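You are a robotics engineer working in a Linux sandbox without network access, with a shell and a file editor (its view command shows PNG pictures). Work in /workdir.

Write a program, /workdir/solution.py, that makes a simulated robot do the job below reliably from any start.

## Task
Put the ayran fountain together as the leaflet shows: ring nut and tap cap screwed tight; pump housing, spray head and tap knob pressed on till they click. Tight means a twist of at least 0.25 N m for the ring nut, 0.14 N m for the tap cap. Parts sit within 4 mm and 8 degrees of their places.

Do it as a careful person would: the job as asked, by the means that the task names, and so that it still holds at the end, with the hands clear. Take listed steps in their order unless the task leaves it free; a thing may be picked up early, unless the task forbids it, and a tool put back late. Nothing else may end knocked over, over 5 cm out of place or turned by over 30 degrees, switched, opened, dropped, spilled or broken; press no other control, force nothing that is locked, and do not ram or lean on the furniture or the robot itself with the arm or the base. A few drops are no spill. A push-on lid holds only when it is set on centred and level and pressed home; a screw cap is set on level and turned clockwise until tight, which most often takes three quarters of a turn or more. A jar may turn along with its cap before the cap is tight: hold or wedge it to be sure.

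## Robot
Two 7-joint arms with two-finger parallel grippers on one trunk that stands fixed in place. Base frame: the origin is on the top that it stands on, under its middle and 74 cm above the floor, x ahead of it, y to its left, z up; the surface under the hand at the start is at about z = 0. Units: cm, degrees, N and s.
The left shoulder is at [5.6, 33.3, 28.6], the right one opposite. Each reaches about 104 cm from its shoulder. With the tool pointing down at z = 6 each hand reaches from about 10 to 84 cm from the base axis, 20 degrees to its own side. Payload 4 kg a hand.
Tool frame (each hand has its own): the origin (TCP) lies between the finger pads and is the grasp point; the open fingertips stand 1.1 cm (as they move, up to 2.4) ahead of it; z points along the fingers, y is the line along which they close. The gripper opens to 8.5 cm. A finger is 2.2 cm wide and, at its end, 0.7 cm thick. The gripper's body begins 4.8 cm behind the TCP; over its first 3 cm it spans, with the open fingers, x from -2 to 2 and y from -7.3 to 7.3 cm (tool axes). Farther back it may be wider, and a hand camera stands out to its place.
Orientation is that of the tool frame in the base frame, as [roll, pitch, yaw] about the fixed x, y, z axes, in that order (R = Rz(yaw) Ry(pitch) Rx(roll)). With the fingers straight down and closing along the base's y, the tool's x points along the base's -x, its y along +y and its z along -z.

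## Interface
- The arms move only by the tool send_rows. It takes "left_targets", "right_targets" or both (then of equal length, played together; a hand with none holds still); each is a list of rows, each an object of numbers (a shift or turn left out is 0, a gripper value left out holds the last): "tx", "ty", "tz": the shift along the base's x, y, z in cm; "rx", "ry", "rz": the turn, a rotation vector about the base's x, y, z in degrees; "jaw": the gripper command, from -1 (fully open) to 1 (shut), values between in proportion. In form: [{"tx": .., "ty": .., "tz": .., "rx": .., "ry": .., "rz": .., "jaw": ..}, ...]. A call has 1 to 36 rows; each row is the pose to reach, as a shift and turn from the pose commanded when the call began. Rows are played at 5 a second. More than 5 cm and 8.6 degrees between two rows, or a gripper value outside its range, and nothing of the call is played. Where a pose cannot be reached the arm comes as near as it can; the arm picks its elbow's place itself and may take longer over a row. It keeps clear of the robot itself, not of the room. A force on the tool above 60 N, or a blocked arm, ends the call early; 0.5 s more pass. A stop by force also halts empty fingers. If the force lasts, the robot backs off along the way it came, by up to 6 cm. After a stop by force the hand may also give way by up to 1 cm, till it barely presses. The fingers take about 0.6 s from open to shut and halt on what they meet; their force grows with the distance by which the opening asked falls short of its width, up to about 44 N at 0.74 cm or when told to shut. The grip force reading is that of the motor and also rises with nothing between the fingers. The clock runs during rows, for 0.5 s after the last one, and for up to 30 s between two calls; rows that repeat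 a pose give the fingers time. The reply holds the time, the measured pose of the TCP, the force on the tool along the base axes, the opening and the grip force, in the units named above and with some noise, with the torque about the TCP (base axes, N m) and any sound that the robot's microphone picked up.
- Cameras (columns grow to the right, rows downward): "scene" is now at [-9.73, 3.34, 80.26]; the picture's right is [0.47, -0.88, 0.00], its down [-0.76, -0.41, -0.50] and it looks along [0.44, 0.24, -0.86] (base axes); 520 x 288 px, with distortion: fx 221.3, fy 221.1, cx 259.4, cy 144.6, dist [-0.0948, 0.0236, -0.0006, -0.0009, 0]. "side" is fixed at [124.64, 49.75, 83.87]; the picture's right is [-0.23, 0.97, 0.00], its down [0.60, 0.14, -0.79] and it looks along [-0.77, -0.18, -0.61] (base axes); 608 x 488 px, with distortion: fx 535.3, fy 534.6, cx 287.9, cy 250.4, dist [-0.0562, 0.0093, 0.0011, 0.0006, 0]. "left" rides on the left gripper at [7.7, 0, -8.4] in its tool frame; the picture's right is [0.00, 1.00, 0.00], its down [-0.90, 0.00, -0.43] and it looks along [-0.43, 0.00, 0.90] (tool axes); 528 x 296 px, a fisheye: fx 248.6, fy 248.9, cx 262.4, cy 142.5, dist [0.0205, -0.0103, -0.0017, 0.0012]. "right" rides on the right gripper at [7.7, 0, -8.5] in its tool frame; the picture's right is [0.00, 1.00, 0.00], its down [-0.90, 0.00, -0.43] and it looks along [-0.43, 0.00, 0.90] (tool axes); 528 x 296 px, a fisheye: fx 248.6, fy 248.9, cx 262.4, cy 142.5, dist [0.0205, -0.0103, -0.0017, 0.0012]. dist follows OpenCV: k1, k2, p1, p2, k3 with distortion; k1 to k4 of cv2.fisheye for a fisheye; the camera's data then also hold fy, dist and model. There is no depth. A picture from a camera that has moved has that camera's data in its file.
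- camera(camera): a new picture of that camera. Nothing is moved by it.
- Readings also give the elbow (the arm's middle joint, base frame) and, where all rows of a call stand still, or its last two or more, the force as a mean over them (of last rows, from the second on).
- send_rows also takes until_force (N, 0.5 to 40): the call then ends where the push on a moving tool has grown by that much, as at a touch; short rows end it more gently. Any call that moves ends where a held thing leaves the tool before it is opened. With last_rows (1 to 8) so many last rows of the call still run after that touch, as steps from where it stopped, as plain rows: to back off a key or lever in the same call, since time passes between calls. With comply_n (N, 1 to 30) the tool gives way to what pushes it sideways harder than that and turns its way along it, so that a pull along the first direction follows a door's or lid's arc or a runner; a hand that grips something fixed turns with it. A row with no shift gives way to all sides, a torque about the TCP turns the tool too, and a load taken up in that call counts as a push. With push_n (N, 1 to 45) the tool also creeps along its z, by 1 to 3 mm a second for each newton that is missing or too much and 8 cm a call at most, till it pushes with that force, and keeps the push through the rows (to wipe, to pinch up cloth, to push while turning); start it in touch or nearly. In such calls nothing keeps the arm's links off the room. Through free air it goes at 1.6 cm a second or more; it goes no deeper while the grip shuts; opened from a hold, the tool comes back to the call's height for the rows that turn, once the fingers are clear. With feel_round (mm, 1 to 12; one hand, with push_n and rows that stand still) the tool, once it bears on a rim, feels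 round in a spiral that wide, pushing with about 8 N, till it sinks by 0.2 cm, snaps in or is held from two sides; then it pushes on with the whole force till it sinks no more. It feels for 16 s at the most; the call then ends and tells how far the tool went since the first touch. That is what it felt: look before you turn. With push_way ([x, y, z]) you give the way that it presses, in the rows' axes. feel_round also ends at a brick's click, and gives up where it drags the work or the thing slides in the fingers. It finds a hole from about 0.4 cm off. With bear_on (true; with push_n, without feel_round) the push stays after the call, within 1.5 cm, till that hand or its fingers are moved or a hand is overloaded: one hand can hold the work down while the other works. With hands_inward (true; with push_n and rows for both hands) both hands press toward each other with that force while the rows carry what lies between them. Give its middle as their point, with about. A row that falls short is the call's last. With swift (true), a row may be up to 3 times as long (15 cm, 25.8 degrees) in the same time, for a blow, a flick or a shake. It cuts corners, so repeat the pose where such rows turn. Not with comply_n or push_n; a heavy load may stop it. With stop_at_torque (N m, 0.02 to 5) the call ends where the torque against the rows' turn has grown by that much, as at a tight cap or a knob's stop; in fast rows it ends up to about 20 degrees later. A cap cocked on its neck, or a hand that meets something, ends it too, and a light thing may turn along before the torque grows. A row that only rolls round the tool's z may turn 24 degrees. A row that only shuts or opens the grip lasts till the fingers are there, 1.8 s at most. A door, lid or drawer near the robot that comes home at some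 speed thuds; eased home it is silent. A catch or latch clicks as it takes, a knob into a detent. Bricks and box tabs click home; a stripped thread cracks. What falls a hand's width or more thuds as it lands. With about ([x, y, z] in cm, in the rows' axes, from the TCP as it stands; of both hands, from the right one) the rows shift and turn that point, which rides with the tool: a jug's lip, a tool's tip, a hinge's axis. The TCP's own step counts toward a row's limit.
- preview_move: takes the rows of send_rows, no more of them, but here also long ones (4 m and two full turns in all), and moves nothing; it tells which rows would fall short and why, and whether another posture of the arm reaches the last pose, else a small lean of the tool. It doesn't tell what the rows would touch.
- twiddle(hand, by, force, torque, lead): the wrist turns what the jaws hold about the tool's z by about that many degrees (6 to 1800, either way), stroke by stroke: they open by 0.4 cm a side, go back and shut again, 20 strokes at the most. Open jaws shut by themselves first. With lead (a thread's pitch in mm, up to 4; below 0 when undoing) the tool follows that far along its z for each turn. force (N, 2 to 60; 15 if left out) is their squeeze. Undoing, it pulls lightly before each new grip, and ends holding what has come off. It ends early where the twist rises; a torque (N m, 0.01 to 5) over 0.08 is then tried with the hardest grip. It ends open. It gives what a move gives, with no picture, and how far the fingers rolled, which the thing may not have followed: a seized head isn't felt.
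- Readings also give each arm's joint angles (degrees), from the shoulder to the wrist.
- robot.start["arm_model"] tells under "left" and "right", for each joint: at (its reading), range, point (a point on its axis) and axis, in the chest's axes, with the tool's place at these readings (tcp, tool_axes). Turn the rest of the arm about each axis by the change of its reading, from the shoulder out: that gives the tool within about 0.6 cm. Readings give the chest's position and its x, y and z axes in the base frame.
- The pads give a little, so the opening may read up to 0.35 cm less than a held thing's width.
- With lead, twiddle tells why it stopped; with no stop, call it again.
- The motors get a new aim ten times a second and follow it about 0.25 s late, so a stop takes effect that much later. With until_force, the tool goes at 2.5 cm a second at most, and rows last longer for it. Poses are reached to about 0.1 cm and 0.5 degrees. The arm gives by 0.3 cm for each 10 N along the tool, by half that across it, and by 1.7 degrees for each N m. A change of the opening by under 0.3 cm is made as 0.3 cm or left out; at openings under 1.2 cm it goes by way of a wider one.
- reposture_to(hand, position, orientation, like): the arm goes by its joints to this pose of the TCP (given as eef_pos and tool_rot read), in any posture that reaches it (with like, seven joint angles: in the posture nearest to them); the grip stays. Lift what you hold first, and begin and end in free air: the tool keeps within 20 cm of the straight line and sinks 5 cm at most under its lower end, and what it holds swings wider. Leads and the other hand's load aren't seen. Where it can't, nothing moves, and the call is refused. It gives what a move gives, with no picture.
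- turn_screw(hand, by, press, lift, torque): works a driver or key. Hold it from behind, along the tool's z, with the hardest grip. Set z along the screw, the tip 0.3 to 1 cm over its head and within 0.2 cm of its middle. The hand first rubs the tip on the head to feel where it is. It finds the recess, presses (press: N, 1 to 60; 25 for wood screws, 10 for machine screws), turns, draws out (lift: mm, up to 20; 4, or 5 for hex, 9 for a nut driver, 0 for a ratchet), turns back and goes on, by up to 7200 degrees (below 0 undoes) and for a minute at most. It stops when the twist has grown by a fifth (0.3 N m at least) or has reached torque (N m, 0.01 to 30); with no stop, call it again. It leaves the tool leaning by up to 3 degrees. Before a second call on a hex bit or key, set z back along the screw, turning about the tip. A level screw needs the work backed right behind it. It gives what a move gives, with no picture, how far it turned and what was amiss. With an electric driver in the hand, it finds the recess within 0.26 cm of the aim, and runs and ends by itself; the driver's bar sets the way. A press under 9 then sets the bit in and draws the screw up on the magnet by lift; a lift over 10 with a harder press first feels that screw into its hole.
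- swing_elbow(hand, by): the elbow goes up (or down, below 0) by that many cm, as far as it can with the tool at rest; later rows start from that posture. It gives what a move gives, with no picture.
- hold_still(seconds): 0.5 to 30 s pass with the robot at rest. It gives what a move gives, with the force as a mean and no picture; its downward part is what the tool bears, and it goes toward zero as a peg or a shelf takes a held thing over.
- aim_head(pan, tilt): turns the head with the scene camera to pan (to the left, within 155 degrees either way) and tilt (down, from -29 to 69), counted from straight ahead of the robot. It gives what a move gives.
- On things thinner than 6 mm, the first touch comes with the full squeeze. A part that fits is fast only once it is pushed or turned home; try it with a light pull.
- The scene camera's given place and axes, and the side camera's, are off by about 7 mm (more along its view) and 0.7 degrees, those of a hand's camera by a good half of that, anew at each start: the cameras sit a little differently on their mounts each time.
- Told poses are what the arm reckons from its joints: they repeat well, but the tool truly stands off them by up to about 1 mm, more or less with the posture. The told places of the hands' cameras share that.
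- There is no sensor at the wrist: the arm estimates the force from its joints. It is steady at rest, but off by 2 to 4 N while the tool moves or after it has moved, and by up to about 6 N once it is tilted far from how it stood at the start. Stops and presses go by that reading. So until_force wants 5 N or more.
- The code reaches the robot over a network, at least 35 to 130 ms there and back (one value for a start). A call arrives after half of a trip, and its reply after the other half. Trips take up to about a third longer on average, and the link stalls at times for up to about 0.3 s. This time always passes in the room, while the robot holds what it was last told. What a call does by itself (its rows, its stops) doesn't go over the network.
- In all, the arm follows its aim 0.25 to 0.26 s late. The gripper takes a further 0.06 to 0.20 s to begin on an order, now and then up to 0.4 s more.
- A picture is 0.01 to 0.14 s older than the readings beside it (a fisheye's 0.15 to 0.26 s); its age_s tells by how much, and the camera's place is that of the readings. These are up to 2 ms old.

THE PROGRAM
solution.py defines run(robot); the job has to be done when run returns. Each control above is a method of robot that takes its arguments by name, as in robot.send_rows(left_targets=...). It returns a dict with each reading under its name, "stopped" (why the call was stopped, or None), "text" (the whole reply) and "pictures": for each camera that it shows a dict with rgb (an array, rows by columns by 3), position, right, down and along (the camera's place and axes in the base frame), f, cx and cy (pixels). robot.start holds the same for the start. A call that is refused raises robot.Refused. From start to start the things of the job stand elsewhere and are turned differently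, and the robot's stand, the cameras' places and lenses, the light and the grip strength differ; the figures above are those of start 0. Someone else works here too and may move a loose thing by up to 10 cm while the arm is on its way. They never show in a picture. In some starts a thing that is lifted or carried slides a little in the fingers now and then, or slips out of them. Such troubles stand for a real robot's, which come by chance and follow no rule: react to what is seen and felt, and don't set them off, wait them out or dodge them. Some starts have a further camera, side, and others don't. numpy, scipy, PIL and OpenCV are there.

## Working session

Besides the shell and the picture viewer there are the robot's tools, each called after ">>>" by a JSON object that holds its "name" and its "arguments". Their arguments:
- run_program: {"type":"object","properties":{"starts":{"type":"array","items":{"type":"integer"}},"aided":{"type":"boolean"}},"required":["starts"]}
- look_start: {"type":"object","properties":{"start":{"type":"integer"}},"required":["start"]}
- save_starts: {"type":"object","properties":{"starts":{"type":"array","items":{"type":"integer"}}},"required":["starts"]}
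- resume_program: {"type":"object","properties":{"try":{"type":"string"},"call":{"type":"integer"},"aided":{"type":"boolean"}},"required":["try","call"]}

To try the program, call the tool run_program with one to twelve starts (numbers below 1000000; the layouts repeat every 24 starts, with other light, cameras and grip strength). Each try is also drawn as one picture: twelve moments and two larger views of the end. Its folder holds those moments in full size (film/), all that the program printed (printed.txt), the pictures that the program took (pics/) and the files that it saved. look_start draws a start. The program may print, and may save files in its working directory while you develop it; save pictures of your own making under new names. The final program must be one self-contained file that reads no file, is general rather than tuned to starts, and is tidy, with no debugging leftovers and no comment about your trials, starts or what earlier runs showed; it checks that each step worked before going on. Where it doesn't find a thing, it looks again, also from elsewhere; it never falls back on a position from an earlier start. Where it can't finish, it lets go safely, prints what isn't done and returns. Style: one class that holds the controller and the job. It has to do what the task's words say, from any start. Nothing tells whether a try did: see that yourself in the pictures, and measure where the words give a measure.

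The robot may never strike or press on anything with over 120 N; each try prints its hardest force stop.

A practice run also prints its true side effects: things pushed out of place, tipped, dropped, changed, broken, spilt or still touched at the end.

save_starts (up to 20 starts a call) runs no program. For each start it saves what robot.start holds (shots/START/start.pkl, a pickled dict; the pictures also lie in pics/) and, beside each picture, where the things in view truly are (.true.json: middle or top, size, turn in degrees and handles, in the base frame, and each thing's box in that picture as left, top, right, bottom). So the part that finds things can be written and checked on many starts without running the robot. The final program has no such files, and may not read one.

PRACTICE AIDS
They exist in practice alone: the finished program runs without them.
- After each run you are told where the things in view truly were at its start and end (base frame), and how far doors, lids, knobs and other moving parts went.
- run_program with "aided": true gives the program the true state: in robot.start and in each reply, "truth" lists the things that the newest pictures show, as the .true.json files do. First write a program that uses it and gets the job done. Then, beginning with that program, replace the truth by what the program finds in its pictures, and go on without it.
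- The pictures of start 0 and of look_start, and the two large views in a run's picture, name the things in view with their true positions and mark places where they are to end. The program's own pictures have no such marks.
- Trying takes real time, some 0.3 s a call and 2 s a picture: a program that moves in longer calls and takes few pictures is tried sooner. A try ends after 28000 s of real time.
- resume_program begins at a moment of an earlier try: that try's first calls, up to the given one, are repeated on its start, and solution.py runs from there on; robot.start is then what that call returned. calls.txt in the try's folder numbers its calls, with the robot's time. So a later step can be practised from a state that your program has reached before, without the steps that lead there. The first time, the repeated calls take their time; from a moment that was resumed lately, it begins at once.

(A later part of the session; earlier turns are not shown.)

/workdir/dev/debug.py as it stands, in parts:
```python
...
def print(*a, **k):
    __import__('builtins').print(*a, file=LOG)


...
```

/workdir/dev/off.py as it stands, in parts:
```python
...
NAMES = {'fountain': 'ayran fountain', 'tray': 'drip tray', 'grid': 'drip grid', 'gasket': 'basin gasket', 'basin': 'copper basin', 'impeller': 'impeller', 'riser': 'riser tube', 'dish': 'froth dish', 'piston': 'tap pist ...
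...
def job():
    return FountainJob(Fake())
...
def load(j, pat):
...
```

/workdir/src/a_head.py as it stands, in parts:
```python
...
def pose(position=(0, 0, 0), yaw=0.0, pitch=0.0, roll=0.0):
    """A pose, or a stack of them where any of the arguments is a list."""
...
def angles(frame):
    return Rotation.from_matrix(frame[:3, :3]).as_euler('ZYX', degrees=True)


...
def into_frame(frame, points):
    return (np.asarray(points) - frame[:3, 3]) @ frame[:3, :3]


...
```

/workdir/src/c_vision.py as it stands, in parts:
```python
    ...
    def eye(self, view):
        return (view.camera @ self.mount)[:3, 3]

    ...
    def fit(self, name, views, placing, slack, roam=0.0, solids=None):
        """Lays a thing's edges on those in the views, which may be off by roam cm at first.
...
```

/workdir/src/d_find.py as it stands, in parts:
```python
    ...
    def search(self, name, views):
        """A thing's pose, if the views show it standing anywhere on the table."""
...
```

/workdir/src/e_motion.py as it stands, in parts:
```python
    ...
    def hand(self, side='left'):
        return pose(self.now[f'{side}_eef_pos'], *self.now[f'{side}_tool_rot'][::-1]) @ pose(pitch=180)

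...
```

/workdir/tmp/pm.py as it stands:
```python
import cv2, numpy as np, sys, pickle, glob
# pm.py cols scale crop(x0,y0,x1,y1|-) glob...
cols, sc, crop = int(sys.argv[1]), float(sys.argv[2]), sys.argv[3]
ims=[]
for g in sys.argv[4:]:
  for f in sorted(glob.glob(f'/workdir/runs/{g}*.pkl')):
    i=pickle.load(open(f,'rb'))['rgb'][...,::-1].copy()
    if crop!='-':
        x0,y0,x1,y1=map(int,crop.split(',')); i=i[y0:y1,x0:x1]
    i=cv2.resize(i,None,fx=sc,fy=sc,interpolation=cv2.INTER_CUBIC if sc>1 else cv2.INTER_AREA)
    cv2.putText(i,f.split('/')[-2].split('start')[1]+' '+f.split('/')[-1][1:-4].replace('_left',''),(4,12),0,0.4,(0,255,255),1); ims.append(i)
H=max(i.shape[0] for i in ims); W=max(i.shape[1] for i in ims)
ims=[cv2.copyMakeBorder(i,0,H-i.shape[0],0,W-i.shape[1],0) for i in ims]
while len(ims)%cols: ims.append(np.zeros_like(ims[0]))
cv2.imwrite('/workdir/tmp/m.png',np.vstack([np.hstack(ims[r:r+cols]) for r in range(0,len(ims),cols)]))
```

>>> {"name": "run_program", "arguments": {"starts": [96,97,98,99,100,101,104,105,106,119], "aided": true}}

```text
start 96: the program ran to its end; ended at 941 s after 398 calls; force stops 0; side effects: none; picture: runs/023_start96/film.png
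truly, at the start (base frame, cm): ayran fountain middle [29.7, 26.1, 9.4], turned 85.0 degrees; drip tray middle [50.3, 49.6, 1.1], turned 100.0 degrees; drip grid middle [49.5, 60.8, 1.0], turned 97.0 degrees; basin gasket middle [40.5, 44.0, 0.4], turned 79.0 degrees; copper basin middle [37.2, -4.9, 3.0], turned 80.0 degrees; impeller middle [33.7, 63.5, 0.9], turned 87.0 degrees; riser tube middle [22.2, 47.2, 5.8], turned 67.0 degrees; froth dish middle [23.6, 63.7, 1.7], turned 87.0 degrees; tap piston middle [24.5, 52.3, 4.6], turned 67.0 degrees; ring nut middle [36.3, 54.2, 0.8], turned 124.0 degrees; pump housing middle [40.6, 71.3, 2.6], turned 89.0 degrees; spray head middle [32.3, 70.8, 1.4], turned 92.0 degrees; tap cap middle [52.0, 71.5, 0.8], turned 64.0 degrees; tap knob middle [38.0, 78.5, 1.2], turned 82.0 degrees; leaflet middle [-0.2, 61.8, 13.3], turned 72.0 degrees; drying block middle [23.3, 49.8, 1.4], turned 67.0 degrees
truly, at the end (base frame, cm): ayran fountain middle [29.7, 26.2, 9.4], turned 85.0 degrees; drip tray middle [40.0, 25.3, 2.3], turned 85.0 degrees; drip grid middle [40.2, 25.3, 3.6], turned 85.0 degrees; basin gasket middle [25.3, 26.5, 13.9], turned 37.0 degrees; copper basin middle [27.9, 26.3, 17.3], turned 86.0 degrees; impeller middle [25.3, 26.5, 17.8], turned 7.0 degrees; riser tube middle [25.2, 26.5, 24.6], turned 56.0 degrees; froth dish middle [25.2, 26.6, 25.1], turned 7.0 degrees; tap piston middle [39.9, 25.3, 19.0], turned -4.0 degrees; ring nut middle [25.2, 26.5, 15.5], turned 67.0 degrees; pump housing middle [25.2, 26.5, 18.9], turned 25.0 degrees; spray head middle [25.2, 26.5, 30.0], turned 13.0 degrees; tap cap middle [39.9, 25.3, 19.7], turned -16.0 degrees; tap knob middle [39.9, 25.3, 23.1],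 turned 1.0 degrees; drying block middle [23.4, 49.8, 1.4], turned 67.0 degrees

start 97: the program ran to its end; ended at 99 s after 57 calls; force stops 0; side effects: none; picture: runs/023_start97/film.png
truly, at the start (base frame, cm): ayran fountain middle [28.7, 25.4, 9.4], turned 90.0 degrees; drip tray middle [48.4, 44.6, 1.1], turned 89.0 degrees; drip grid middle [47.8, 57.4, 1.0], turned 105.0 degrees; basin gasket middle [39.2, 41.4, 0.4], turned 81.0 degrees; copper basin middle [32.4, -4.7, 3.0], turned 111.0 degrees; impeller middle [34.4, 63.4, 0.9], turned 90.0 degrees; riser tube middle [31.4, 45.5, 5.8], turned 99.0 degrees; froth dish middle [23.8, 60.9, 1.7], turned 83.0 degrees; tap piston middle [30.5, 51.1, 4.6], turned 99.0 degrees; ring nut middle [39.5, 54.9, 0.8], turned 89.0 degrees; pump housing middle [40.2, 71.7, 2.6], turned 84.0 degrees; spray head middle [31.9, 74.3, 1.4], turned 127.0 degrees; tap cap middle [48.9, 69.9, 0.8], turned 86.0 degrees; tap knob middle [50.1, 78.9, 1.2], turned 110.0 degrees; drying block middle [31.0, 48.3, 1.4], turned 99.0 degrees
truly, at the end (base frame, cm): ayran fountain middle [28.7, 25.4, 9.4], turned 90.0 degrees; drip tray middle [49.3, 44.4, 1.1], turned 102.0 degrees; drip grid middle [47.8, 57.4, 1.0], turned 105.0 degrees; basin gasket middle [39.2, 41.4, 0.4], turned 81.0 degrees; copper basin middle [32.4, -4.7, 3.0], turned 111.0 degrees; impeller middle [34.4, 63.4, 0.9], turned 90.0 degrees; riser tube middle [31.4, 45.5, 5.8], turned 99.0 degrees; froth dish middle [23.8, 60.9, 1.7], turned 83.0 degrees; tap piston middle [30.5, 51.1, 4.6], turned 99.0 degrees; ring nut middle [39.5, 54.9, 0.8], turned 89.0 degrees; pump housing middle [40.2, 71.7, 2.6], turned 84.0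 degrees; spray head middle [31.9, 74.3, 1.4], turned 127.0 degrees; tap cap middle [48.9, 69.9, 0.8], turned 86.0 degrees; tap knob middle [50.1, 78.9, 1.2], turned 110.0 degrees; drying block middle [31.0, 48.3, 1.4], turned 99.0 degrees

start 98: the program ran to its end; ended at 976 s after 399 calls; force stops 0; side effects: none; picture: runs/023_start98/film.png
truly, at the start (base frame, cm): ayran fountain middle [31.5, 24.7, 9.4], turned 85.0 degrees; drip tray middle [49.1, 46.3, 1.1], turned 93.0 degrees; drip grid middle [50.1, 57.6, 1.0], turned 78.0 degrees; basin gasket middle [37.1, 42.3, 0.4], turned 110.0 degrees; copper basin middle [33.1, -2.5, 3.0], turned 81.0 degrees; impeller middle [41.6, 64.7, 0.9], turned 83.0 degrees; riser tube middle [24.6, 43.5, 5.8], turned 64.0 degrees; froth dish middle [28.3, 62.7, 1.7], turned 96.0 degrees; tap piston middle [27.1, 48.6, 4.6], turned 64.0 degrees; ring nut middle [39.2, 55.1, 0.8], turned 115.0 degrees; pump housing middle [37.9, 71.9, 2.6], turned 94.0 degrees; spray head middle [27.4, 76.5, 1.4], turned 67.0 degrees; tap cap middle [50.7, 66.5, 0.8], turned 89.0 degrees; tap knob middle [46.8, 75.4, 1.2], turned 125.0 degrees; drying block middle [25.9, 46.1, 1.4], turned 64.0 degrees
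truly, at the end (base frame, cm): ayran fountain middle [31.5, 24.7, 9.4], turned 85.0 degrees; drip tray middle [41.7, 23.9, 2.3], turned 85.0 degrees; drip grid middle [41.8, 23.9, 3.6], turned 86.0 degrees; basin gasket middle [27.1, 25.2, 13.9], turned 15.0 degrees; copper basin middle [29.7, 24.9, 17.3], turned 85.0 degrees; impeller middle [27.1, 25.2, 17.8], turned -45.0 degrees; riser tube middle [27.0, 25.1, 24.6], turned -64.0 degrees; froth dish middle [27.0, 25.1, 25.1], turned 16.0 degrees; tap piston middle [41.8, 23.8, 19.0], turned 9.0 degrees; ring nut middle [27.0, 25.1, 15.5], turned 53.0 degrees; pump housing middle [27.0, 25.1, 18.9], turned 27.0 degrees; spray head middle [27.0, 25.1, 30.0], turned -12.0 degrees; tap cap middle [41.8, 23.8, 19.7], turned 71.0 degrees; tap knob middle [41.9, 23.8, 23.1], turned 59.0 degrees; drying block middle [25.9, 46.1, 1.4], turned 64.0 degrees

start 99: the program ran to its end; ended at 898 s after 358 calls; force stops 0; side effects: none; picture: runs/023_start99/film.png
truly, at the start (base frame, cm): ayran fountain middle [34.4, 27.6, 9.4], turned 88.0 degrees; drip tray middle [50.4, 46.4, 1.1], turned 80.0 degrees; drip grid middle [48.4, 60.0, 1.0], turned 120.0 degrees; basin gasket middle [40.7, 43.1, 0.4], turned 100.0 degrees; copper basin middle [32.1, -4.7, 3.0], turned 99.0 degrees; impeller middle [39.8, 60.6, 0.9], turned 102.0 degrees; riser tube middle [29.7, 44.7, 5.8], turned 106.0 degrees; froth dish middle [25.4, 62.9, 1.7], turned 86.0 degrees; tap piston middle [28.2, 50.1, 4.6], turned 106.0 degrees; ring nut middle [38.8, 53.1, 0.8], turned 93.0 degrees; pump housing middle [35.2, 71.8, 2.6], turned 94.0 degrees; spray head middle [25.4, 76.2, 1.4], turned 123.0 degrees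; tap cap middle [50.5, 70.3, 0.8], turned 81.0 degrees; tap knob middle [43.8, 68.0, 1.2], turned 97.0 degrees; drying block middle [29.0, 47.4, 1.4], turned 106.0 degrees; leaflet middle [3.8, 61.2, 13.3], turned 91.0 degrees
truly, at the end (base frame, cm): ayran fountain middle [34.4, 27.6, 9.4], turned 88.0 degrees; drip tray middle [44.7, 27.2, 2.3], turned 88.0 degrees; drip grid middle [44.8, 27.2, 3.6], turned 88.0 degrees; basin gasket middle [29.9, 27.7, 13.9], turned 67.0 degrees; copper basin middle [32.5, 27.7, 17.3], turned 88.0 degrees; impeller middle [29.9, 27.7, 17.8], turned 43.0 degrees; riser tube middle [29.9, 27.7, 24.6], turned 73.0 degrees; froth dish middle [29.9, 27.7, 25.1], turned 25.0 degrees; tap piston middle [44.7, 27.4, 19.0], turned 58.0 degrees; ring nut middle [29.9, 27.7, 15.5], turned 20.0 degrees; pump housing middle [29.9, 27.7, 18.9], turned 18.0 degrees; spray head middle [29.9, 27.7, 30.0], turned 76.0 degrees; tap cap middle [44.6, 27.4, 19.7], turned 82.0 degrees; tap knob middle [42.6, 73.3, 1.2], turned 103.0 degrees; drying block middle [28.9, 47.4, 1.4], turned 106.0 degrees; leaflet middle [3.8, 61.2, 13.3], turned 91.0 degrees

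start 100: the program ran to its end; ended at 948 s after 396 calls; force stops 0; side effects: none; picture: runs/023_start100/film.png
truly, at the start (base frame, cm): ayran fountain middle [37.7, 25.5, 9.4], turned 94.0 degrees; drip tray middle [48.2, 43.5, 1.1], turned 105.0 degrees; drip grid middle [49.9, 58.0, 1.0], turned 108.0 degrees; basin gasket middle [38.0, 46.7, 0.4], turned 110.0 degrees; copper basin middle [34.0, -5.5, 3.0], turned 64.0 degrees; impeller middle [39.1, 65.1, 0.9], turned 70.0 degrees; riser tube middle [25.0, 41.8, 5.8], turned 78.0 degrees; froth dish middle [28.3, 61.5, 1.7], turned 107.0 degrees; tap piston middle [26.2, 47.2, 4.6], turned 78.0 degrees; ring nut middle [39.7, 55.4, 0.8], turned 89.0 degrees; pump housing middle [40.5, 73.3, 2.6], turned 87.0 degrees; spray head middle [27.6, 76.2, 1.4], turned 77.0 degrees; tap cap middle [46.9, 68.0, 0.8], turned 78.0 degrees; tap knob middle [33.9, 81.2, 1.2], turned 120.0 degrees; drying block middle [25.6, 44.5, 1.4], turned 78.0 degrees; leaflet middle [3.2, 63.2, 13.3], turned 81.0 degrees
truly, at the end (base frame, cm): ayran fountain middle [37.7, 25.5, 9.4], turned 94.0 degrees; drip tray middle [48.0, 26.3, 2.3], turned 95.0 degrees; drip grid middle [48.2, 26.3, 3.6], turned 95.0 degrees; basin gasket middle [33.3, 25.1, 13.9], turned 54.0 degrees; copper basin middle [35.9, 25.4, 17.3], turned 94.0 degrees; impeller middle [33.2, 25.1, 17.8], turned -5.0 degrees; riser tube middle [33.2, 25.2, 24.6], turned -71.0 degrees; froth dish middle [33.3, 25.2, 25.1], turned 51.0 degrees; tap piston middle [48.0, 26.2, 19.0], turned 34.0 degrees; ring nut middle [33.2, 25.1, 15.5], turned 43.0 degrees; pump housing middle [33.2, 25.1, 18.9], turned 32.0 degrees; spray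 head middle [33.2, 25.2, 30.0], turned 6.0 degrees; tap cap middle [48.0, 26.3, 19.7], turned 23.0 degrees; tap knob middle [48.0, 26.2, 23.1], turned 50.0 degrees; drying block middle [25.6, 44.5, 1.4], turned 78.0 degrees

start 101: the program ran to its end; ended at 968 s after 397 calls; force stops 0; side effects: none; picture: runs/023_start101/film.png
truly, at the start (base frame, cm): ayran fountain middle [29.5, 25.5, 9.4], turned 87.0 degrees; drip tray middle [51.1, 41.5, 1.1], turned 91.0 degrees; drip grid middle [50.6, 56.6, 1.0], turned 77.0 degrees; basin gasket middle [40.1, 41.2, 0.4], turned 102.0 degrees; copper basin middle [37.1, -4.7, 3.0], turned 107.0 degrees; impeller middle [37.9, 64.0, 0.9], turned 91.0 degrees; riser tube middle [29.6, 44.1, 5.8], turned 79.0 degrees; froth dish middle [28.0, 60.1, 1.7], turned 94.0 degrees; tap piston middle [30.6, 49.6, 4.6], turned 79.0 degrees; ring nut middle [39.2, 53.8, 0.8], turned 106.0 degrees; pump housing middle [38.7, 71.2, 2.6], turned 86.0 degrees; spray head middle [31.0, 75.6, 1.4], turned 71.0 degrees; tap cap middle [48.4, 68.2, 0.8], turned 105.0 degrees; tap knob middle [41.0, 77.7, 1.2], turned 81.0 degrees; drying block middle [30.1, 46.9, 1.4], turned 79.0 degrees; leaflet middle [4.5, 64.0, 13.3], turned 109.0 degrees
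truly, at the end (base frame, cm): ayran fountain middle [29.5, 25.5, 9.4], turned 87.0 degrees; drip tray middle [39.7, 25.0, 2.3], turned 86.0 degrees; drip grid middle [39.9, 24.9, 3.6], turned 87.0 degrees; basin gasket middle [25.0, 25.8, 13.9], turned 62.0 degrees; copper basin middle [27.7, 25.6, 17.3], turned 87.0 degrees; impeller middle [25.0, 25.8, 17.8], turned -3.0 degrees; riser tube middle [25.0, 25.8, 24.6], turned 26.0 degrees; froth dish middle [25.0, 25.9, 25.1], turned 31.0 degrees; tap piston middle [39.8, 25.0, 19.0], turned 27.0 degrees; ring nut middle [25.0, 25.8, 15.5], turned 44.0 degrees; pump housing middle [25.0, 25.8, 18.9], turned 23.0 degrees; spray head middle [25.0, 25.8, 30.0], turned -7.0 degrees; tap cap middle [39.8, 25.0, 19.7], turned 74.0 degrees; tap knob middle [39.8, 25.0, 23.1], turned 18.0 degrees; drying block middle [30.1, 46.9, 1.4], turned 79.0 degrees

start 104: the program ran to its end; ended at 966 s after 387 calls; force stops 0; side effects: none; picture: runs/023_start104/film.png
truly, at the start (base frame, cm): ayran fountain middle [30.6, 26.7, 9.4], turned 83.0 degrees; drip tray middle [48.9, 45.0, 1.1], turned 62.0 degrees; drip grid middle [48.8, 58.4, 1.0], turned 117.0 degrees; basin gasket middle [37.4, 44.1, 0.4], turned 84.0 degrees; copper basin middle [35.4, -5.2, 3.0], turned 66.0 degrees; impeller middle [36.3, 62.4, 0.9], turned 97.0 degrees; riser tube middle [22.8, 43.2, 5.8], turned 75.0 degrees; froth dish middle [26.0, 58.5, 1.7], turned 86.0 degrees; tap piston middle [24.2, 48.6, 4.6], turned 75.0 degrees; ring nut middle [38.9, 54.3, 0.8], turned 83.0 degrees; pump housing middle [35.5, 69.7, 2.6], turned 93.0 degrees; spray head middle [24.2, 69.9, 1.4], turned 83.0 degrees; tap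 cap middle [49.4, 68.6, 0.8], turned 84.0 degrees; tap knob middle [37.2, 78.9, 1.2], turned 58.0 degrees; drying block middle [23.5, 45.9, 1.4], turned 75.0 degrees; leaflet middle [4.6, 64.6, 13.3], turned 99.0 degrees
truly, at the end (base frame, cm): ayran fountain middle [30.6, 26.7, 9.4], turned 83.0 degrees; drip tray middle [40.8, 25.4, 2.3], turned 83.0 degrees; drip grid middle [40.9, 25.4, 3.6], turned 83.0 degrees; basin gasket middle [26.2, 27.3, 13.9], turned 3.0 degrees; copper basin middle [28.8, 27.0, 17.3], turned 83.0 degrees; impeller middle [26.2, 27.3, 17.8], turned -23.0 degrees; riser tube middle [26.2, 27.3, 24.6], turned -67.0 degrees; froth dish middle [26.2, 27.3, 25.1], turned 19.0 degrees; tap piston middle [40.8, 25.5, 19.0], turned 82.0 degrees; ring nut middle [26.2, 27.3, 15.5], turned 12.0 degrees; pump housing middle [26.2, 27.3, 18.9], turned 40.0 degrees; spray head middle [26.2, 27.3, 30.0], turned 0.0 degrees; tap cap middle [40.8, 25.5, 19.7], turned 3.0 degrees; tap knob middle [40.8, 25.5, 23.1], turned -9.0 degrees; drying block middle [23.5, 45.9, 1.4], turned 75.0 degrees

start 105: the program ran to its end; ended at 223 s after 128 calls; force stops 0; side effects: fountain basin is still touched; picture: runs/023_start105/film.png
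truly, at the start (base frame, cm): ayran fountain middle [35.0, 27.3, 9.4], turned 97.0 degrees; drip tray middle [48.7, 44.9, 1.1], turned 97.0 degrees; drip grid middle [51.4, 59.7, 1.0], turned 87.0 degrees; basin gasket middle [37.3, 44.5, 0.4], turned 88.0 degrees; copper basin middle [32.0, -3.4, 3.0], turned 77.0 degrees; impeller middle [42.7, 60.3, 0.9], turned 85.0 degrees; riser tube middle [28.7, 43.5, 5.8], turned 113.0 degrees; froth dish middle [27.2, 61.3, 1.7], turned 90.0 degrees; tap piston middle [26.4, 48.7, 4.6], turned 113.0 degrees; ring nut middle [37.4, 53.3, 0.8], turned 92.0 degrees; pump housing middle [36.4, 71.4, 2.6], turned 77.0 degrees; spray head middle [27.3, 73.5, 1.4], turned 105.0 degrees; tap cap middle [45.9, 70.3, 0.8], turned 84.0 degrees; tap knob middle [42.8, 79.7, 1.2], turned 85.0 degrees; leaflet middle [10.6, 64.1, 13.3], turned 91.0 degrees; drying block middle [27.6, 46.1, 1.4], turned 113.0 degrees
truly, at the end (base frame, cm): ayran fountain middle [35.0, 27.3, 9.4], turned 97.0 degrees; drip tray middle [45.2, 28.6, 2.3], turned 97.0 degrees; drip grid middle [45.2, 28.7, 3.6], turned 97.0 degrees; basin gasket middle [30.6, 26.8, 13.9], turned 6.0 degrees; copper basin middle [31.5, -5.8, 6.9], turned 76.0 degrees; impeller middle [42.7, 60.3, 0.9], turned 85.0 degrees; riser tube middle [28.7, 43.5, 5.8], turned 113.0 degrees; froth dish middle [27.2, 61.3, 1.7], turned 90.0 degrees; tap piston middle [26.4, 48.7, 4.6], turned 113.0 degrees; ring nut middle [37.4, 53.3, 0.8], turned 92.0 degrees; pump housing middle [36.4, 71.4, 2.6], turned 77.0 degrees; spray head middle [27.3, 73.5, 1.4], turned 105.0 degrees; tap cap middle [45.9, 70.3, 0.8], turned 84.0 degrees; tap knob middle [42.8, 79.7, 1.2], turned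 85.0 degrees; drying block middle [27.6, 46.1, 1.4], turned 113.0 degrees

start 106: the program ran to its end; ended at 889 s after 370 calls; force stops 0; side effects: none; picture: runs/023_start106/film.png
truly, at the start (base frame, cm): ayran fountain middle [34.3, 28.9, 9.4], turned 87.0 degrees; drip tray middle [49.1, 46.9, 1.1], turned 91.0 degrees; drip grid middle [48.6, 57.4, 1.0], turned 95.0 degrees; basin gasket middle [37.7, 44.7, 0.4], turned 122.0 degrees; copper basin middle [28.2, -2.3, 3.0], turned 95.0 degrees; impeller middle [40.9, 64.2, 0.9], turned 95.0 degrees; riser tube middle [29.0, 44.0, 5.8], turned 85.0 degrees; froth dish middle [28.6, 61.6, 1.7], turned 89.0 degrees; tap piston middle [29.4, 49.6, 4.6], turned 85.0 degrees; ring nut middle [39.4, 54.8, 0.8], turned 59.0 degrees; pump housing middle [40.2, 71.3, 2.6], turned 95.0 degrees; spray head middle [31.8, 72.9, 1.4], turned 102.0 degrees; tap cap middle [47.1, 66.5, 0.8], turned 72.0 degrees; tap knob middle [46.1, 78.6, 1.2], turned 81.0 degrees; leaflet middle [6.9, 65.8, 13.3], turned 76.0 degrees; drying block middle [29.2, 46.8, 1.4], turned 85.0 degrees
truly, at the end (base frame, cm): ayran fountain middle [34.3, 28.9, 9.4], turned 87.0 degrees; drip tray middle [44.6, 28.3, 2.3], turned 87.0 degrees; drip grid middle [44.5, 28.2, 3.6], turned 88.0 degrees; basin gasket middle [29.9, 29.1, 13.9], turned 119.0 degrees; copper basin middle [32.4, 29.0, 17.3], turned 87.0 degrees; impeller middle [29.8, 29.0, 17.8], turned 62.0 degrees; riser tube middle [29.8, 29.0, 24.6], turned 42.0 degrees; froth dish middle [29.8, 29.1, 25.1], turned 41.0 degrees; tap piston middle [44.5, 28.4, 19.0], turned 27.0 degrees; ring nut middle [29.8, 29.1, 15.5], turned 19.0 degrees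; pump housing middle [29.8, 29.1, 18.9], turned 33.0 degrees; spray head middle [29.8, 29.0, 30.0], turned 40.0 degrees; tap cap middle [44.5, 28.4, 19.7], turned 26.0 degrees; tap knob middle [44.6, 28.5, 23.1], turned 34.0 degrees; drying block middle [29.2, 46.8, 1.4], turned 85.0 degrees

start 119: the program ran to its end; ended at 261 s after 146 calls; force stops 0; side effects: none; picture: runs/023_start119/film.png
truly, at the start (base frame, cm): ayran fountain middle [35.7, 27.5, 9.4], turned 91.0 degrees; drip tray middle [48.8, 46.0, 1.1], turned 92.0 degrees; drip grid middle [50.4, 57.3, 1.0], turned 100.0 degrees; basin gasket middle [40.8, 43.3, 0.4], turned 97.0 degrees; copper basin middle [36.1, -2.2, 3.0], turned 80.0 degrees; impeller middle [41.2, 64.7, 0.9], turned 79.0 degrees; riser tube middle [31.4, 41.8, 5.8], turned 93.0 degrees; froth dish middle [27.8, 60.6, 1.7], turned 76.0 degrees; tap piston middle [31.1, 47.4, 4.6], turned 93.0 degrees; ring nut middle [40.7, 53.9, 0.8], turned 81.0 degrees; pump housing middle [39.4, 76.0, 2.6], turned 109.0 degrees; spray head middle [27.9, 77.4, 1.4], turned 71.0 degrees; tap cap middle [47.6, 69.3, 0.8], turned 56.0 degrees; tap knob middle [50.0, 75.9, 1.2], turned 112.0 degrees; drying block middle [31.3, 44.6, 1.4], turned 93.0 degrees
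truly, at the end (base frame, cm): ayran fountain middle [35.7, 27.5, 9.4], turned 91.0 degrees; drip tray middle [46.0, 27.7, 2.3], turned 91.0 degrees; drip grid middle [46.0, 27.8, 3.6], turned 91.0 degrees; basin gasket middle [31.2, 27.4, 13.9], turned 70.0 degrees; copper basin middle [33.9, 27.5, 17.3], turned 91.0 degrees; impeller middle [41.2, 64.7, 0.9], turned 79.0 degrees; riser tube middle [31.4, 41.8, 5.8], turned 93.0 degrees; froth dish middle [27.8, 60.6, 1.7], turned 76.0 degrees; tap piston middle [31.1, 47.4, 4.6], turned 93.0 degrees; ring nut middle [46.8, 58.6, 0.8], turned 81.0 degrees; pump housing middle [39.4, 76.0, 2.6], turned 109.0 degrees; spray head middle [27.9, 77.4, 1.4], turned 71.0 degrees; tap cap middle [47.6, 69.3, 0.8], turned 56.0 degrees; tap knob middle [50.0, 75.9, 1.2], turned 112.0 degrees; drying block middle [31.3, 44.6, 1.4], turned 93.0 degrees; leaflet middle [5.1, 66.4, 13.3], turned 74.0 degrees
```

```bash
cd /workdir && python dev/dig.py
```

```text
023_start100 END 947.9 396 last knob ok snaps 3 tight 2
    [195] hover impeller p47 w 3.33 belief [-0.06 0.01 -2.68] true [ 0.53 0.09 -3.15] tilt 5 to seat [-0.64 0.03 19.2 ]
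    [196] feel impeller 18.90086573526264
    [197] send_rows stopped: stopped in row 2 (left hand): it sank and bears again, or is held from two sides; the commanded pose is now the measured one | heard None
    [229] pressed housing 40 0.02 snap 2.91
023_start101 END 968.0 397 last knob ok snaps 4 tight 2
    [28] found fountain [25.2 26.7] err [0.16 0.93 0. ] yaw 0.3
    [247] sighted dish p58 sup 0.04 shift [-1.33 0.11] err [-8.51 -1.47 0. ]
    [252] found dish [35.2 61.7] err [-0.02 0.01 0. ]
    [307] send_rows stopped: stopped in row 12 (left hand): the force on the tool changed by as much as was asked; the commanded pose now lies on the row's line, as far along as the tool got | heard pop
    [307] pressed head 40 0.03 snappop 0.52
    [396] sighted knob p85 sup 0.80 shift [-0.18 -0.05] err [-0.21 -0.04 -0. ]
023_start104 END 965.7 387 last knob ok snaps 3 tight 2
    [194] feel impeller 18.48127154327693
    [386] sighted knob p83 sup 0.65 shift [-0.27 0.02] err [-0.26 0.05 0. ]
023_start105 END 222.9 128 last basin BAD basin[ -5.53 -31.46 -16.5 ] nut[ 10.05  25.51 -14.7 ] impeller housing riser dish head piston cap knob snaps 0 tight 0
    [30] found fountain [30.9 27.3] err [0.34 0.55 0. ] yaw 0.8
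    [127] send_rows stopped: stopped in row 5 (left hand): the held thing left the tool; the commanded pose is now the measured one | heard None
     raise RuntimeError('it slipped out of the fingers')
    RuntimeError: it slipped out of the fingers
023_start106 END 889.4 370 last knob ok snaps 3 tight 2
023_start119 END 260.6 146 last nut BAD nut[ 16.14  30.9  -14.7 ] impeller[ 10.65  37.1  -16.9 ] housing riser dish head piston cap knob snaps 0 tight 0
    [82] sighted grid p24 sup 0.89 shift [0.12 0.07] err [ 0.21 -0.03 0. ] yaw -0.4
     raise RuntimeError('the fingers did not close on it')
    RuntimeError: the fingers did not close on it
023_start96 END 940.6 398 last knob ok snaps 3 tight 2
    [397] sighted knob p83 sup 0.83 shift [-0.23 -0. ] err [-0.28 0.12 0. ]
023_start97 END 98.5 57 last tray BAD tray[10.3 19.  -1.2] grid[ 8.8 32.  -2.6] gasket basin nut impeller housing riser dish head piston cap knob snaps 0 tight 0
    [56] send_rows stopped: stopped in row 4 (left hand): the held thing left the tool; the commanded pose is now the measured one | heard None
     raise RuntimeError('it slipped out of the fingers')
    RuntimeError: it slipped out of the fingers
023_start98 END 975.5 399 last knob ok snaps 3 tight 2
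    [193] feel impeller 18.490329434946375
    [351] feel cap 20.070085618201023
    [352] send_rows stopped: stopped in row 2 (left hand): it sank and bears again, or is held from two sides; the commanded pose is now the measured one | heard None
    [398] sighted knob p83 sup 0.76 shift [-0.25 -0.06] err [-0.23 0.02 -0. ] tilt 1
023_start99 END 897.8 358 last knob BAD knob[ -3.7   45.96 -21.9 ] snaps 2 tight 2
    [30] found fountain [29.7 28.5] err [-0.18 0.75 0. ] yaw 0.5
     raise RuntimeError('the fingers did not close on it')
    RuntimeError: the fingers did not close on it
```

```bash
cd /workdir/runs && f(){ grep -v "cand\|travel" $1/log.txt | awk "/==== $2/{p=1} p{print; n++} n>=$3{exit}" | cut -c1-215; echo; }; f 023_start97 tray 6; f 023_start105 basin 6; f 023_start100 impeller 12; f 023_start101 head 14; f 023_start104 impeller 9; f 023_start98 cap 12; f 023_start119 nut 3; cd ..; python tmp/pm.py 4 1.2 '62,0,462,296' '023_start97/p01[5-7]' '023_start105/p03[3-5]' '023_start100/p04[5-8]' '023_start101/p0[67][0189]_head' '023_start96/p083' '023_start119/p04[0-1]'
```

```text
[46] ==== tray t=73.2
[46] plan tray [18.4 18.4  1.5  1.5 58.8 28.8  1.4  1.4 80.4 37. ] [  0. -12.   0.]
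[48] sighted tray p15 sup 0.69 shift [-0.04  0.1 ] err [-0.   -0.05  0.  ] yaw 0.0
[53] gripped tray p16 w 0.26 stance [  48.9   40.2    4.1 -181.3  -12.4    0.3] belief [-0.32 -4.4  -4.09] true [-0.32 -4.35 -4.09] tilt 0 F [0.4, 1.1, 1.4]
[55] lifted tray p17 w 0.26 stance [  48.8   40.2    7.1 -181.3  -12.4    0.3] belief [-0.32 -4.4  -4.09] true [-0.39 -4.35 -4.16] tilt 0 F [1.1, 1.9, -2.6]
[56] send_rows stopped: stopped in row 4 (left hand): the held thing left the tool; the commanded pose is now the measured one | heard None

[103] ==== basin t=176.6
[114] sighted basin p32 sup 0.86 shift [-0.    0.01] err [0.07 0.03 0.  ] yaw -0.4
[124] gripped basin p33 w 3.97 stance [  32.2    8.8    5.8 -283.5    0.2   -0.2] belief  true [-11.84  -0.02  -5.79] tilt 0 F [-0.9, -0.1, 0.3]
[126] lifted basin p34 w 3.97 stance [  32.2    8.8    7.6 -283.4    0.1   -0.1] belief  true [-11.85  -0.01  -5.77] tilt 0 F [-0.5, 0.6, -1.7]
[127] send_rows stopped: stopped in row 5 (left hand): the held thing left the tool; the commanded pose is now the measured one | heard None
^^^^^^^^^^^^^^

[176] ==== impeller t=474.8
[176] plan impeller [5.1 6.1 5.1 5.  6.3] [  0. -12.   0.]
[181] sighted impeller p44 sup 0.77 shift [-0.01 -0.05] err [-0.08 -0.01  0.  ]
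[186] gripped impeller p45 w 3.56 stance [  39.3   65.5    2.6 -120.   -11.9   -0.2] belief [-0.06  0.01 -2.68] true [-0.11  0.08 -2.66] tilt 0 F [0.7, 0.1, 1.3]
[188] lifted impeller p46 w 3.56 stance [  39.2   65.5    5.7 -120.   -11.9   -0.2] belief [-0.06  0.01 -2.68] true [-0.1  -0.02 -2.7 ] tilt 0 F [-0.5, -1.0, -0.4]
[195] hover impeller p47 w 3.33 stance [  33.7   25.1   22.2 -190.6  -11.9   -0.2] belief [-0.06  0.01 -2.68] true [ 0.53  0.09 -3.15] tilt 5 to seat [-0.64  0.03 19.2 ] F [0.6, -0.7, 2.9]
[196] feel impeller 18.90086573526264
[197] send_rows stopped: stopped in row 2 (left hand): it sank and bears again, or is held from two sides; the commanded pose is now the measured one | heard None
[198] set impeller 17.16 true (array([33.2, 25.1, 16.9]), -94.0, 3)
[203] pressed impeller 7 0.01  0.91
[206] sighted impeller p48 sup 0.79 shift [-0.02 -0.02] err [-0.08  0.05  0.  ]
[206] ==== housing t=536.0

[280] ==== head t=673.4
[280] plan head [0.  1.7 0.5 0.6 1.5] [0. 0. 0.]
[284] sighted head p66 sup 0.90 shift [-0.2  -0.03] err [-0.04 -0.06  0.  ]
[289] gripped head p67 w 3.92 stance [  31.    75.6    3.1 -120.1   -0.1    0.2] belief [ 0.08  0.04 -3.09] true [ 0.01  0.04 -3.09] tilt 0 F [-1.7, 0.0, 3.1]
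[291] lifted head p68 w 3.92 stance [  30.9   75.6    6.  -120.1   -0.1    0.1] belief [ 0.08  0.04 -3.09] true [ 0.08  0.01 -3.11] tilt 0 F [-0.1, 0.6, -0.2]
[298] hover head p69 w 3.92 stance [  25.1   25.9   33.7 -198.1    0.2   -0.1] belief [ 0.08  0.04 -3.09] true [ 0.1   0.02 -3.14] tilt 0 to seat [-0.02  0.07 30.6 ] F [-0.3, 1.1, 2.0]
[299] set head 29.52 true (array([25.1, 25.8, 29.5]), -97.0, 0)
[304] pressed head 7 0.86  0.52
[305] pressed head 20 0.53  0.52
[306] send_rows stopped: stopped in row 9 (left hand): the force on the tool changed by as much as was asked; the commanded pose now lies on the row's line, as far along as the tool got | heard snap
[306] pressed head 30 0.37 snap 0.52
[307] send_rows stopped: stopped in row 12 (left hand): the force on the tool changed by as much as was asked; the commanded pose now lies on the row's line, as far along as the tool got | heard pop
[307] pressed head 40 0.03 snappop 0.52
[308] send_rows stopped: None | heard snap

[174] ==== impeller t=489.1
[174] plan impeller [5.1 6.1 5.2 5.1 6.4] [  0. -12.   0.]
[179] sighted impeller p44 sup 0.80 shift [ 0.03 -0.06] err [ 0.   -0.04  0.  ]
[184] gripped impeller p45 w 3.35 stance [ 36.4  63.    2.7 -89.8 -11.5  -0.1] belief [ 0.04 -0.06 -2.79] true [ 0.    0.04 -2.79] tilt 0 F [-1.6, 2.2, 2.9]
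[186] lifted impeller p46 w 3.35 stance [ 36.3  62.8   5.6 -89.7 -11.5  -0.3] belief [ 0.04 -0.06 -2.79] true [-0.02 -0.05 -2.79] tilt 0 F [-2.0, 2.5, 0.8]
[193] hover impeller p47 w 3.35 stance [  26.6   27.    22.2 -201.8  -11.7   -0.3] belief [ 0.04 -0.06 -2.79] true [-0.01 -0.   -2.81] tilt 1 to seat [ 0.01 -0.09 19.5 ] F [-1.2, -0.6, 0.3]
[194] feel impeller 18.48127154327693
[196] set impeller 16.91 true (array([26.2, 27.3, 16.9]), -113.0, 0)
[203] pressed impeller 7 0.02  1.05

[337] ==== cap t=778.4
[337] plan cap [3.3] [0. 0. 0.]
[339] sighted cap p74 sup 0.94 shift [ 0.04 -0.06] err [0.05 0.04 0.  ]
[344] gripped cap p75 w 3.28 stance [  50.8   66.5    2.7 -150.4   -0.1    0.2] belief [ 0.   -0.06 -2.67] true [-0.02  0.   -2.67] tilt 0 F [-1.1, 0.7, -1.3]
[346] lifted cap p76 w 3.28 stance [  50.7   66.5    5.7 -150.4   -0.1    0.2] belief [ 0.   -0.06 -2.67] true [-0.01  0.   -2.67] tilt 0 F [-0.9, -1.3, -1.3]
[350] hover cap p77 w 3.28 stance [  41.9   23.8   26.5 -170.6    0.2    0.1] belief [ 0.   -0.06 -2.67] true [ 0.01  0.02 -2.69] tilt 0 to seat [-0.02 -0.07 23.8 ] F [-1.4, 0.5, -1.5]
[351] feel cap 20.070085618201023
[352] send_rows stopped: stopped in row 2 (left hand): it sank and bears again, or is held from two sides; the commanded pose is now the measured one | heard None
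[353] set cap 19.34 true (array([41.8, 23.8, 19.4]), -21.0, 0)
[358] twiddle cap None 720.0 5 [  41.76   23.85   21.78 -345.1     0.      0.2 ]
[360] twiddle stopped: the twist at the wrist rose to the torque asked for | heard None
[360] twiddle cap the twist at the wrist rose to the torque asked for 350.0 4 [  41.78   23.86   21.71 -289.5     0.1     0.  ]

[139] ==== nut t=249.6
[139] plan nut [3.2 4.9 6.6 6.8 4.9] [0. 0. 0.]
[141] sighted nut p39 sup 0.85 shift [-0.03  0.03] err [ 0.03 -0.02  0.  ]
```

View /workdir/tmp/m.png

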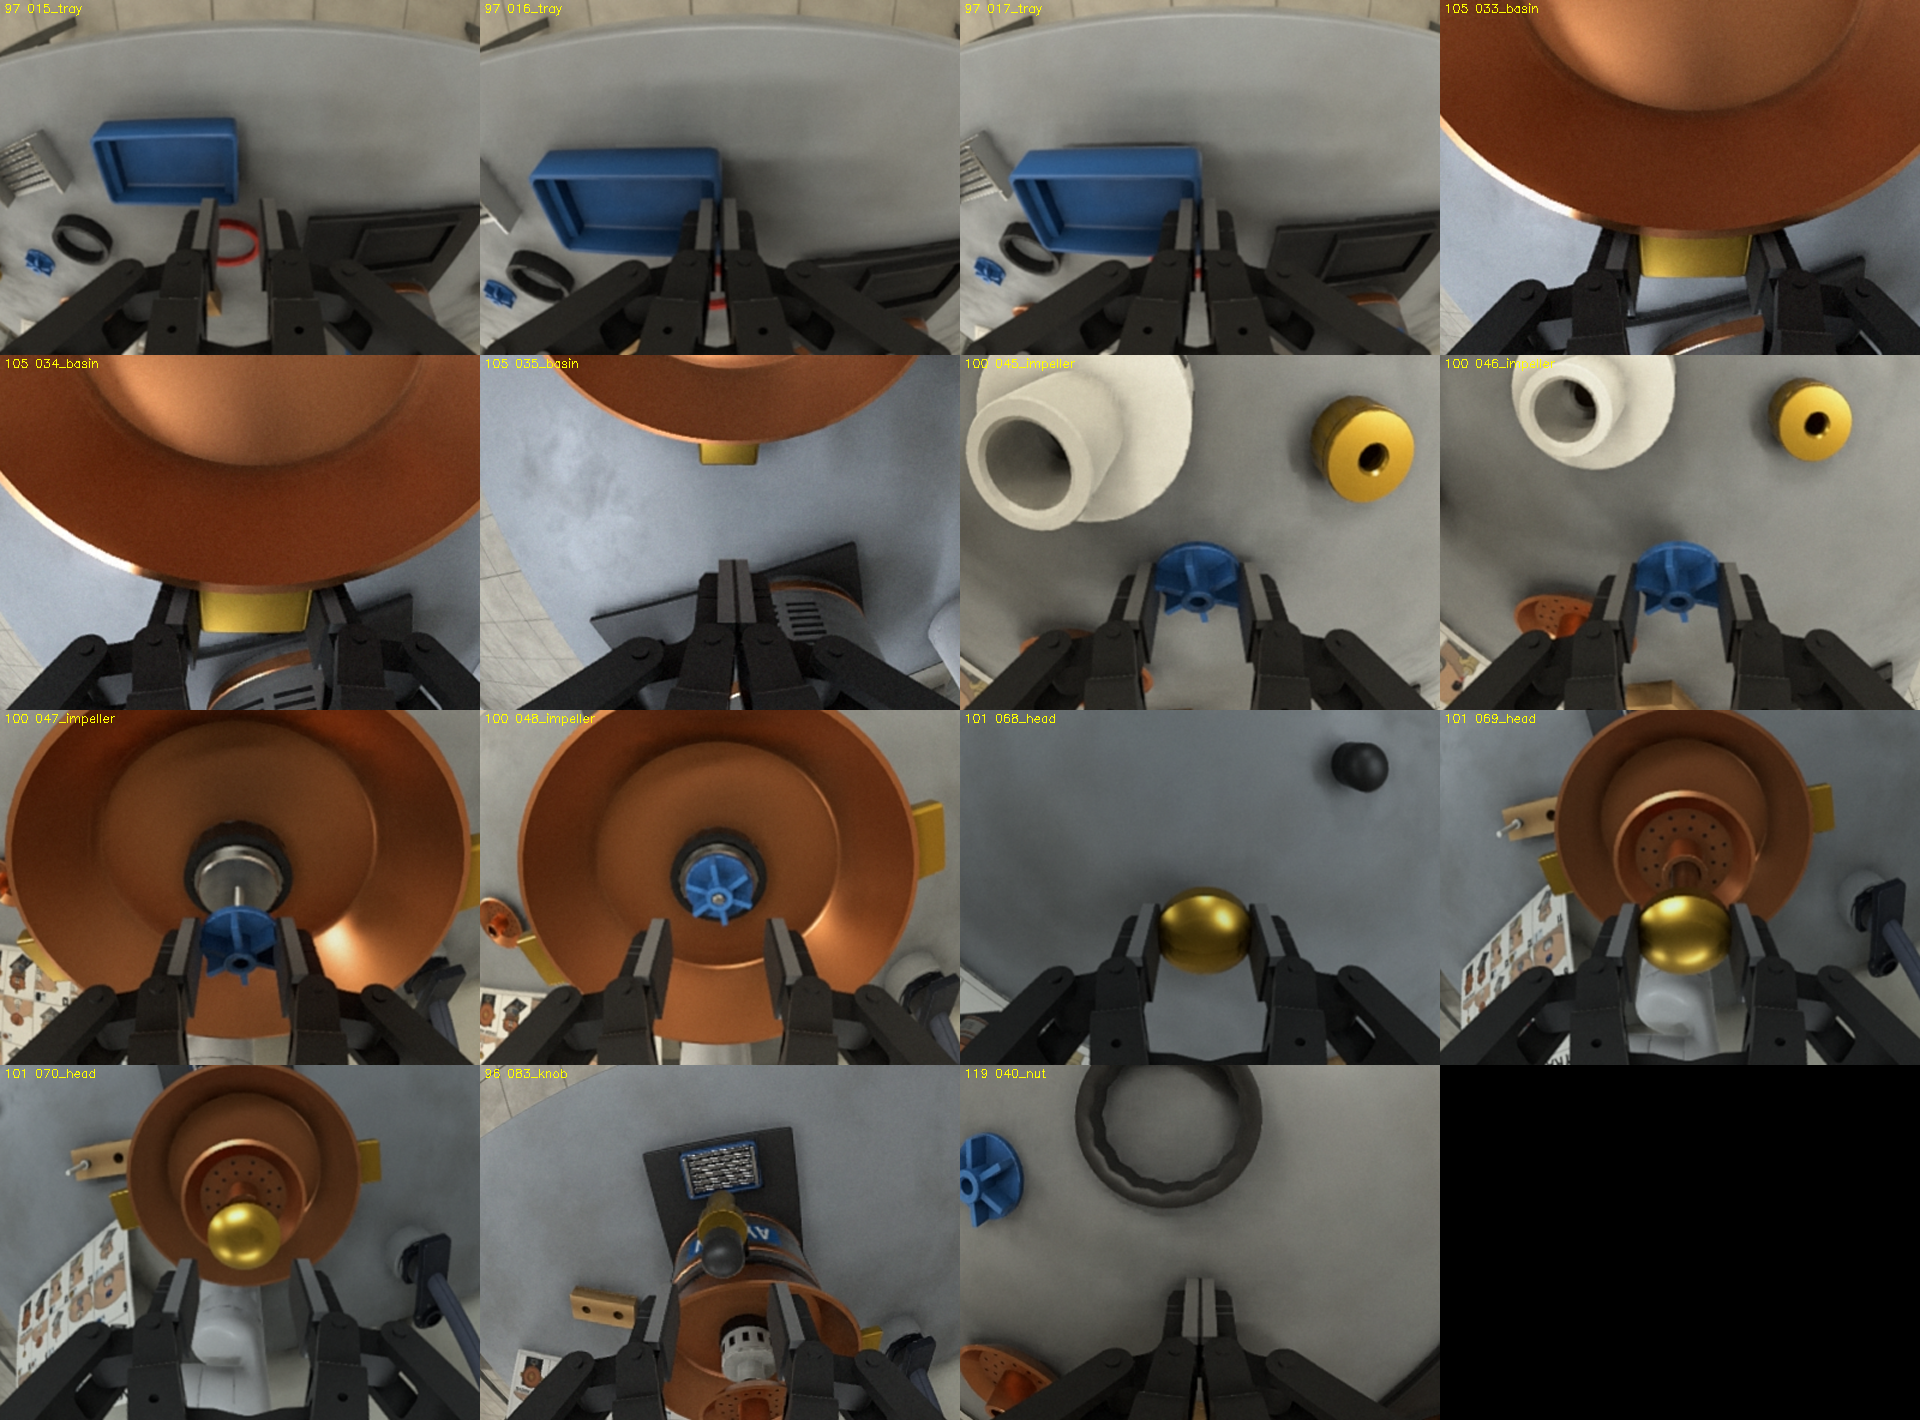

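```bash
cd /workdir && cat > dev/inhand.py <<'EOF'
from off import *
import re
def pics(run):
    o={}
    for l in open(run+'/log.txt'):
        m=re.search(r'\] (gripped|lifted|hover) (\w+) p(\d+)',l)
        if m and m.group(2)!='basin': o.setdefault(m.group(2),{})[m.group(1)]=int(m.group(3))
    return o
def get(j,run,k):
    v=load(j,run.split('/')[-1]+f'/p{k:03d}')[0]; j.things=v.d['things']; return v
def measure(j,name,v,grasp,roam):
    def placing(x,view): return v.hand@pose((x[0],x[3],x[1]),pitch=x[2])@grasp, j.mount
    x,s=j.fit(name,[v],placing,(1,1,10,0.1),roam); return x,s
if __name__=='__main__':
  R={}; rng=np.random.default_rng(0)
  for run in sorted(glob.glob('/workdir/runs/02[23]*')):
    for name,d in pics(run).items():
        if 'hover' not in d: continue
        j=job(); row=[]
        for k in ('gripped','hover'):
            v=get(j,run,d[k]); g=v.d['held'][1]
            off=pose((rng.uniform(-.6,.6),0,rng.uniform(-.6,0)),pitch=rng.uniform(-6,6)) if k=='hover' else np.eye(4)
            x,s=measure(j,name,v,np.linalg.inv(off)@g,1.2 if k=='hover' else 0.3)
            F=v.hand@pose((x[0],x[3],x[1]),pitch=x[2])@np.linalg.inv(off)@g
            t=v.d['truth'][NAMES[name]]; P=np.array([*t['centre'][:2],t['foot_top_z'][0]])
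            e=into_frame(v.hand,F[:3,3])-into_frame(v.hand,P)
            row+=[*e,angles(np.linalg.inv(v.hand)@F@np.linalg.inv(g))[1],s]
        R.setdefault(name,[]).append(row)
  for n,r in R.items():
    r=np.array(r); d=r[:,5:9]-r[:,:4]
    print(f'{n:9s} grip',np.median(r[:,:5],0).round(2),'±',r[:,:4].std(0).round(2),'| hover',np.median(r[:,5:],0).round(2),'±',r[:,5:9].std(0).round(2),'minsup',r[:,9].min().round(2),'| diff max',abs(d).max(0).round(2))
EOF
cd dev && python inhand.py
```

```text
tray      grip [ 0.06 -0.05 -0.01 -0.05  0.76] ± [0.12 0.07 0.13 0.56] | hover [-0.03 -0.01  0.1   0.28  0.79] ± [0.19 0.18 0.14 2.5 ] minsup 0.62 | diff max [0.55 0.34 0.36 6.21]
grid      grip [ 0.08 -0.04 -0.02 -0.01  0.91] ± [0.07 0.06 0.04 0.23] | hover [ 0.05 -0.02  0.02  0.19  0.86] ± [0.11 0.14 0.13 0.37] minsup 0.71 | diff max [0.21 0.33 0.4  0.81]
gasket    grip [ 0.03 -0.03  0.04 -1.87  0.93] ± [0.07 0.06 0.04 0.34] | hover [ 0.04 -0.03  0.07 -2.18  0.9 ] ± [0.09 0.05 0.05 1.78] minsup 0.65 | diff max [0.34 0.11 0.13 5.3 ]
nut       grip [ 0.07 -0.04  0.05 -1.58  0.79] ± [0.07 0.04 0.03 0.35] | hover [ 0.07 -0.01  0.12 -1.51  0.75] ± [0.17 0.07 0.16 3.04] minsup 0.48 | diff max [0.27 0.14 0.44 6.45]
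impeller  grip [ 0.1  -0.08 -0.07 -0.74  0.76] ± [0.05 0.03 0.05 0.8 ] | hover [ 0.14 -0.01  0.01 -1.    0.68] ± [0.1  0.06 0.05 3.19] minsup 0.6 | diff max [0.11 0.15 0.23 5.97]
housing   grip [ 0.08 -0.03  0.   -0.74  0.88] ± [0.05 0.06 0.03 0.11] | hover [-0.03 -0.02  0.2   0.67  0.77] ± [0.1  0.03 0.18 1.43] minsup 0.63 | diff max [0.24 0.11 0.46 3.07]
riser     grip [-0.2  -0.05  0.05  2.44  0.74] ± [0.11 0.04 0.16 1.26] | hover [-0.31  0.    0.18  3.52  0.66] ± [0.36 0.05 0.34 2.93] minsup 0.62 | diff max [0.65 0.07 0.82 5.74]
dish      grip [ 0.05 -0.01  0.07 -1.08  0.86] ± [0.04 0.04 0.03 0.27] | hover [ 0.05  0.    0.09 -0.52  0.87] ± [0.1  0.08 0.16 1.51] minsup 0.49 | diff max [0.32 0.12 0.49 5.14]
head      grip [-0.02 -0.03  0.13  1.03  0.97] ± [0.04 0.05 0.02 0.32] | hover [ 0.03 -0.03  0.13  0.15  0.9 ] ± [0.12 0.04 0.12 1.81] minsup 0.67 | diff max [0.24 0.06 0.33 6.35]
piston    grip [ 0.09 -0.03  0.22 -2.16  0.87] ± [0.08 0.06 0.11 0.9 ] | hover [-0.13 -0.04  0.56 -0.81  0.84] ± [0.07 0.06 0.14 2.35] minsup 0.82 | diff max [0.38 0.07 0.56 5.36]
cap       grip [ 0.04 -0.04  0.06 -1.02  0.93] ± [0.05 0.04 0.04 0.37] | hover [-0.07 -0.05  0.22 -0.31  0.8 ] ± [0.04 0.06 0.07 1.61] minsup 0.74 | diff max [0.21 0.07 0.27 4.05]
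knob      grip [ -0.11   0.03   0.6  -11.44   1.  ] ± [0.09 0.05 0.2  4.75] | hover [-0.1  -0.02  0.5  -6.71  0.96] ± [0.07 0.07 0.26 7.73] minsup 0.92 | diff max [ 0.24  0.06  0.66 22.68]
```

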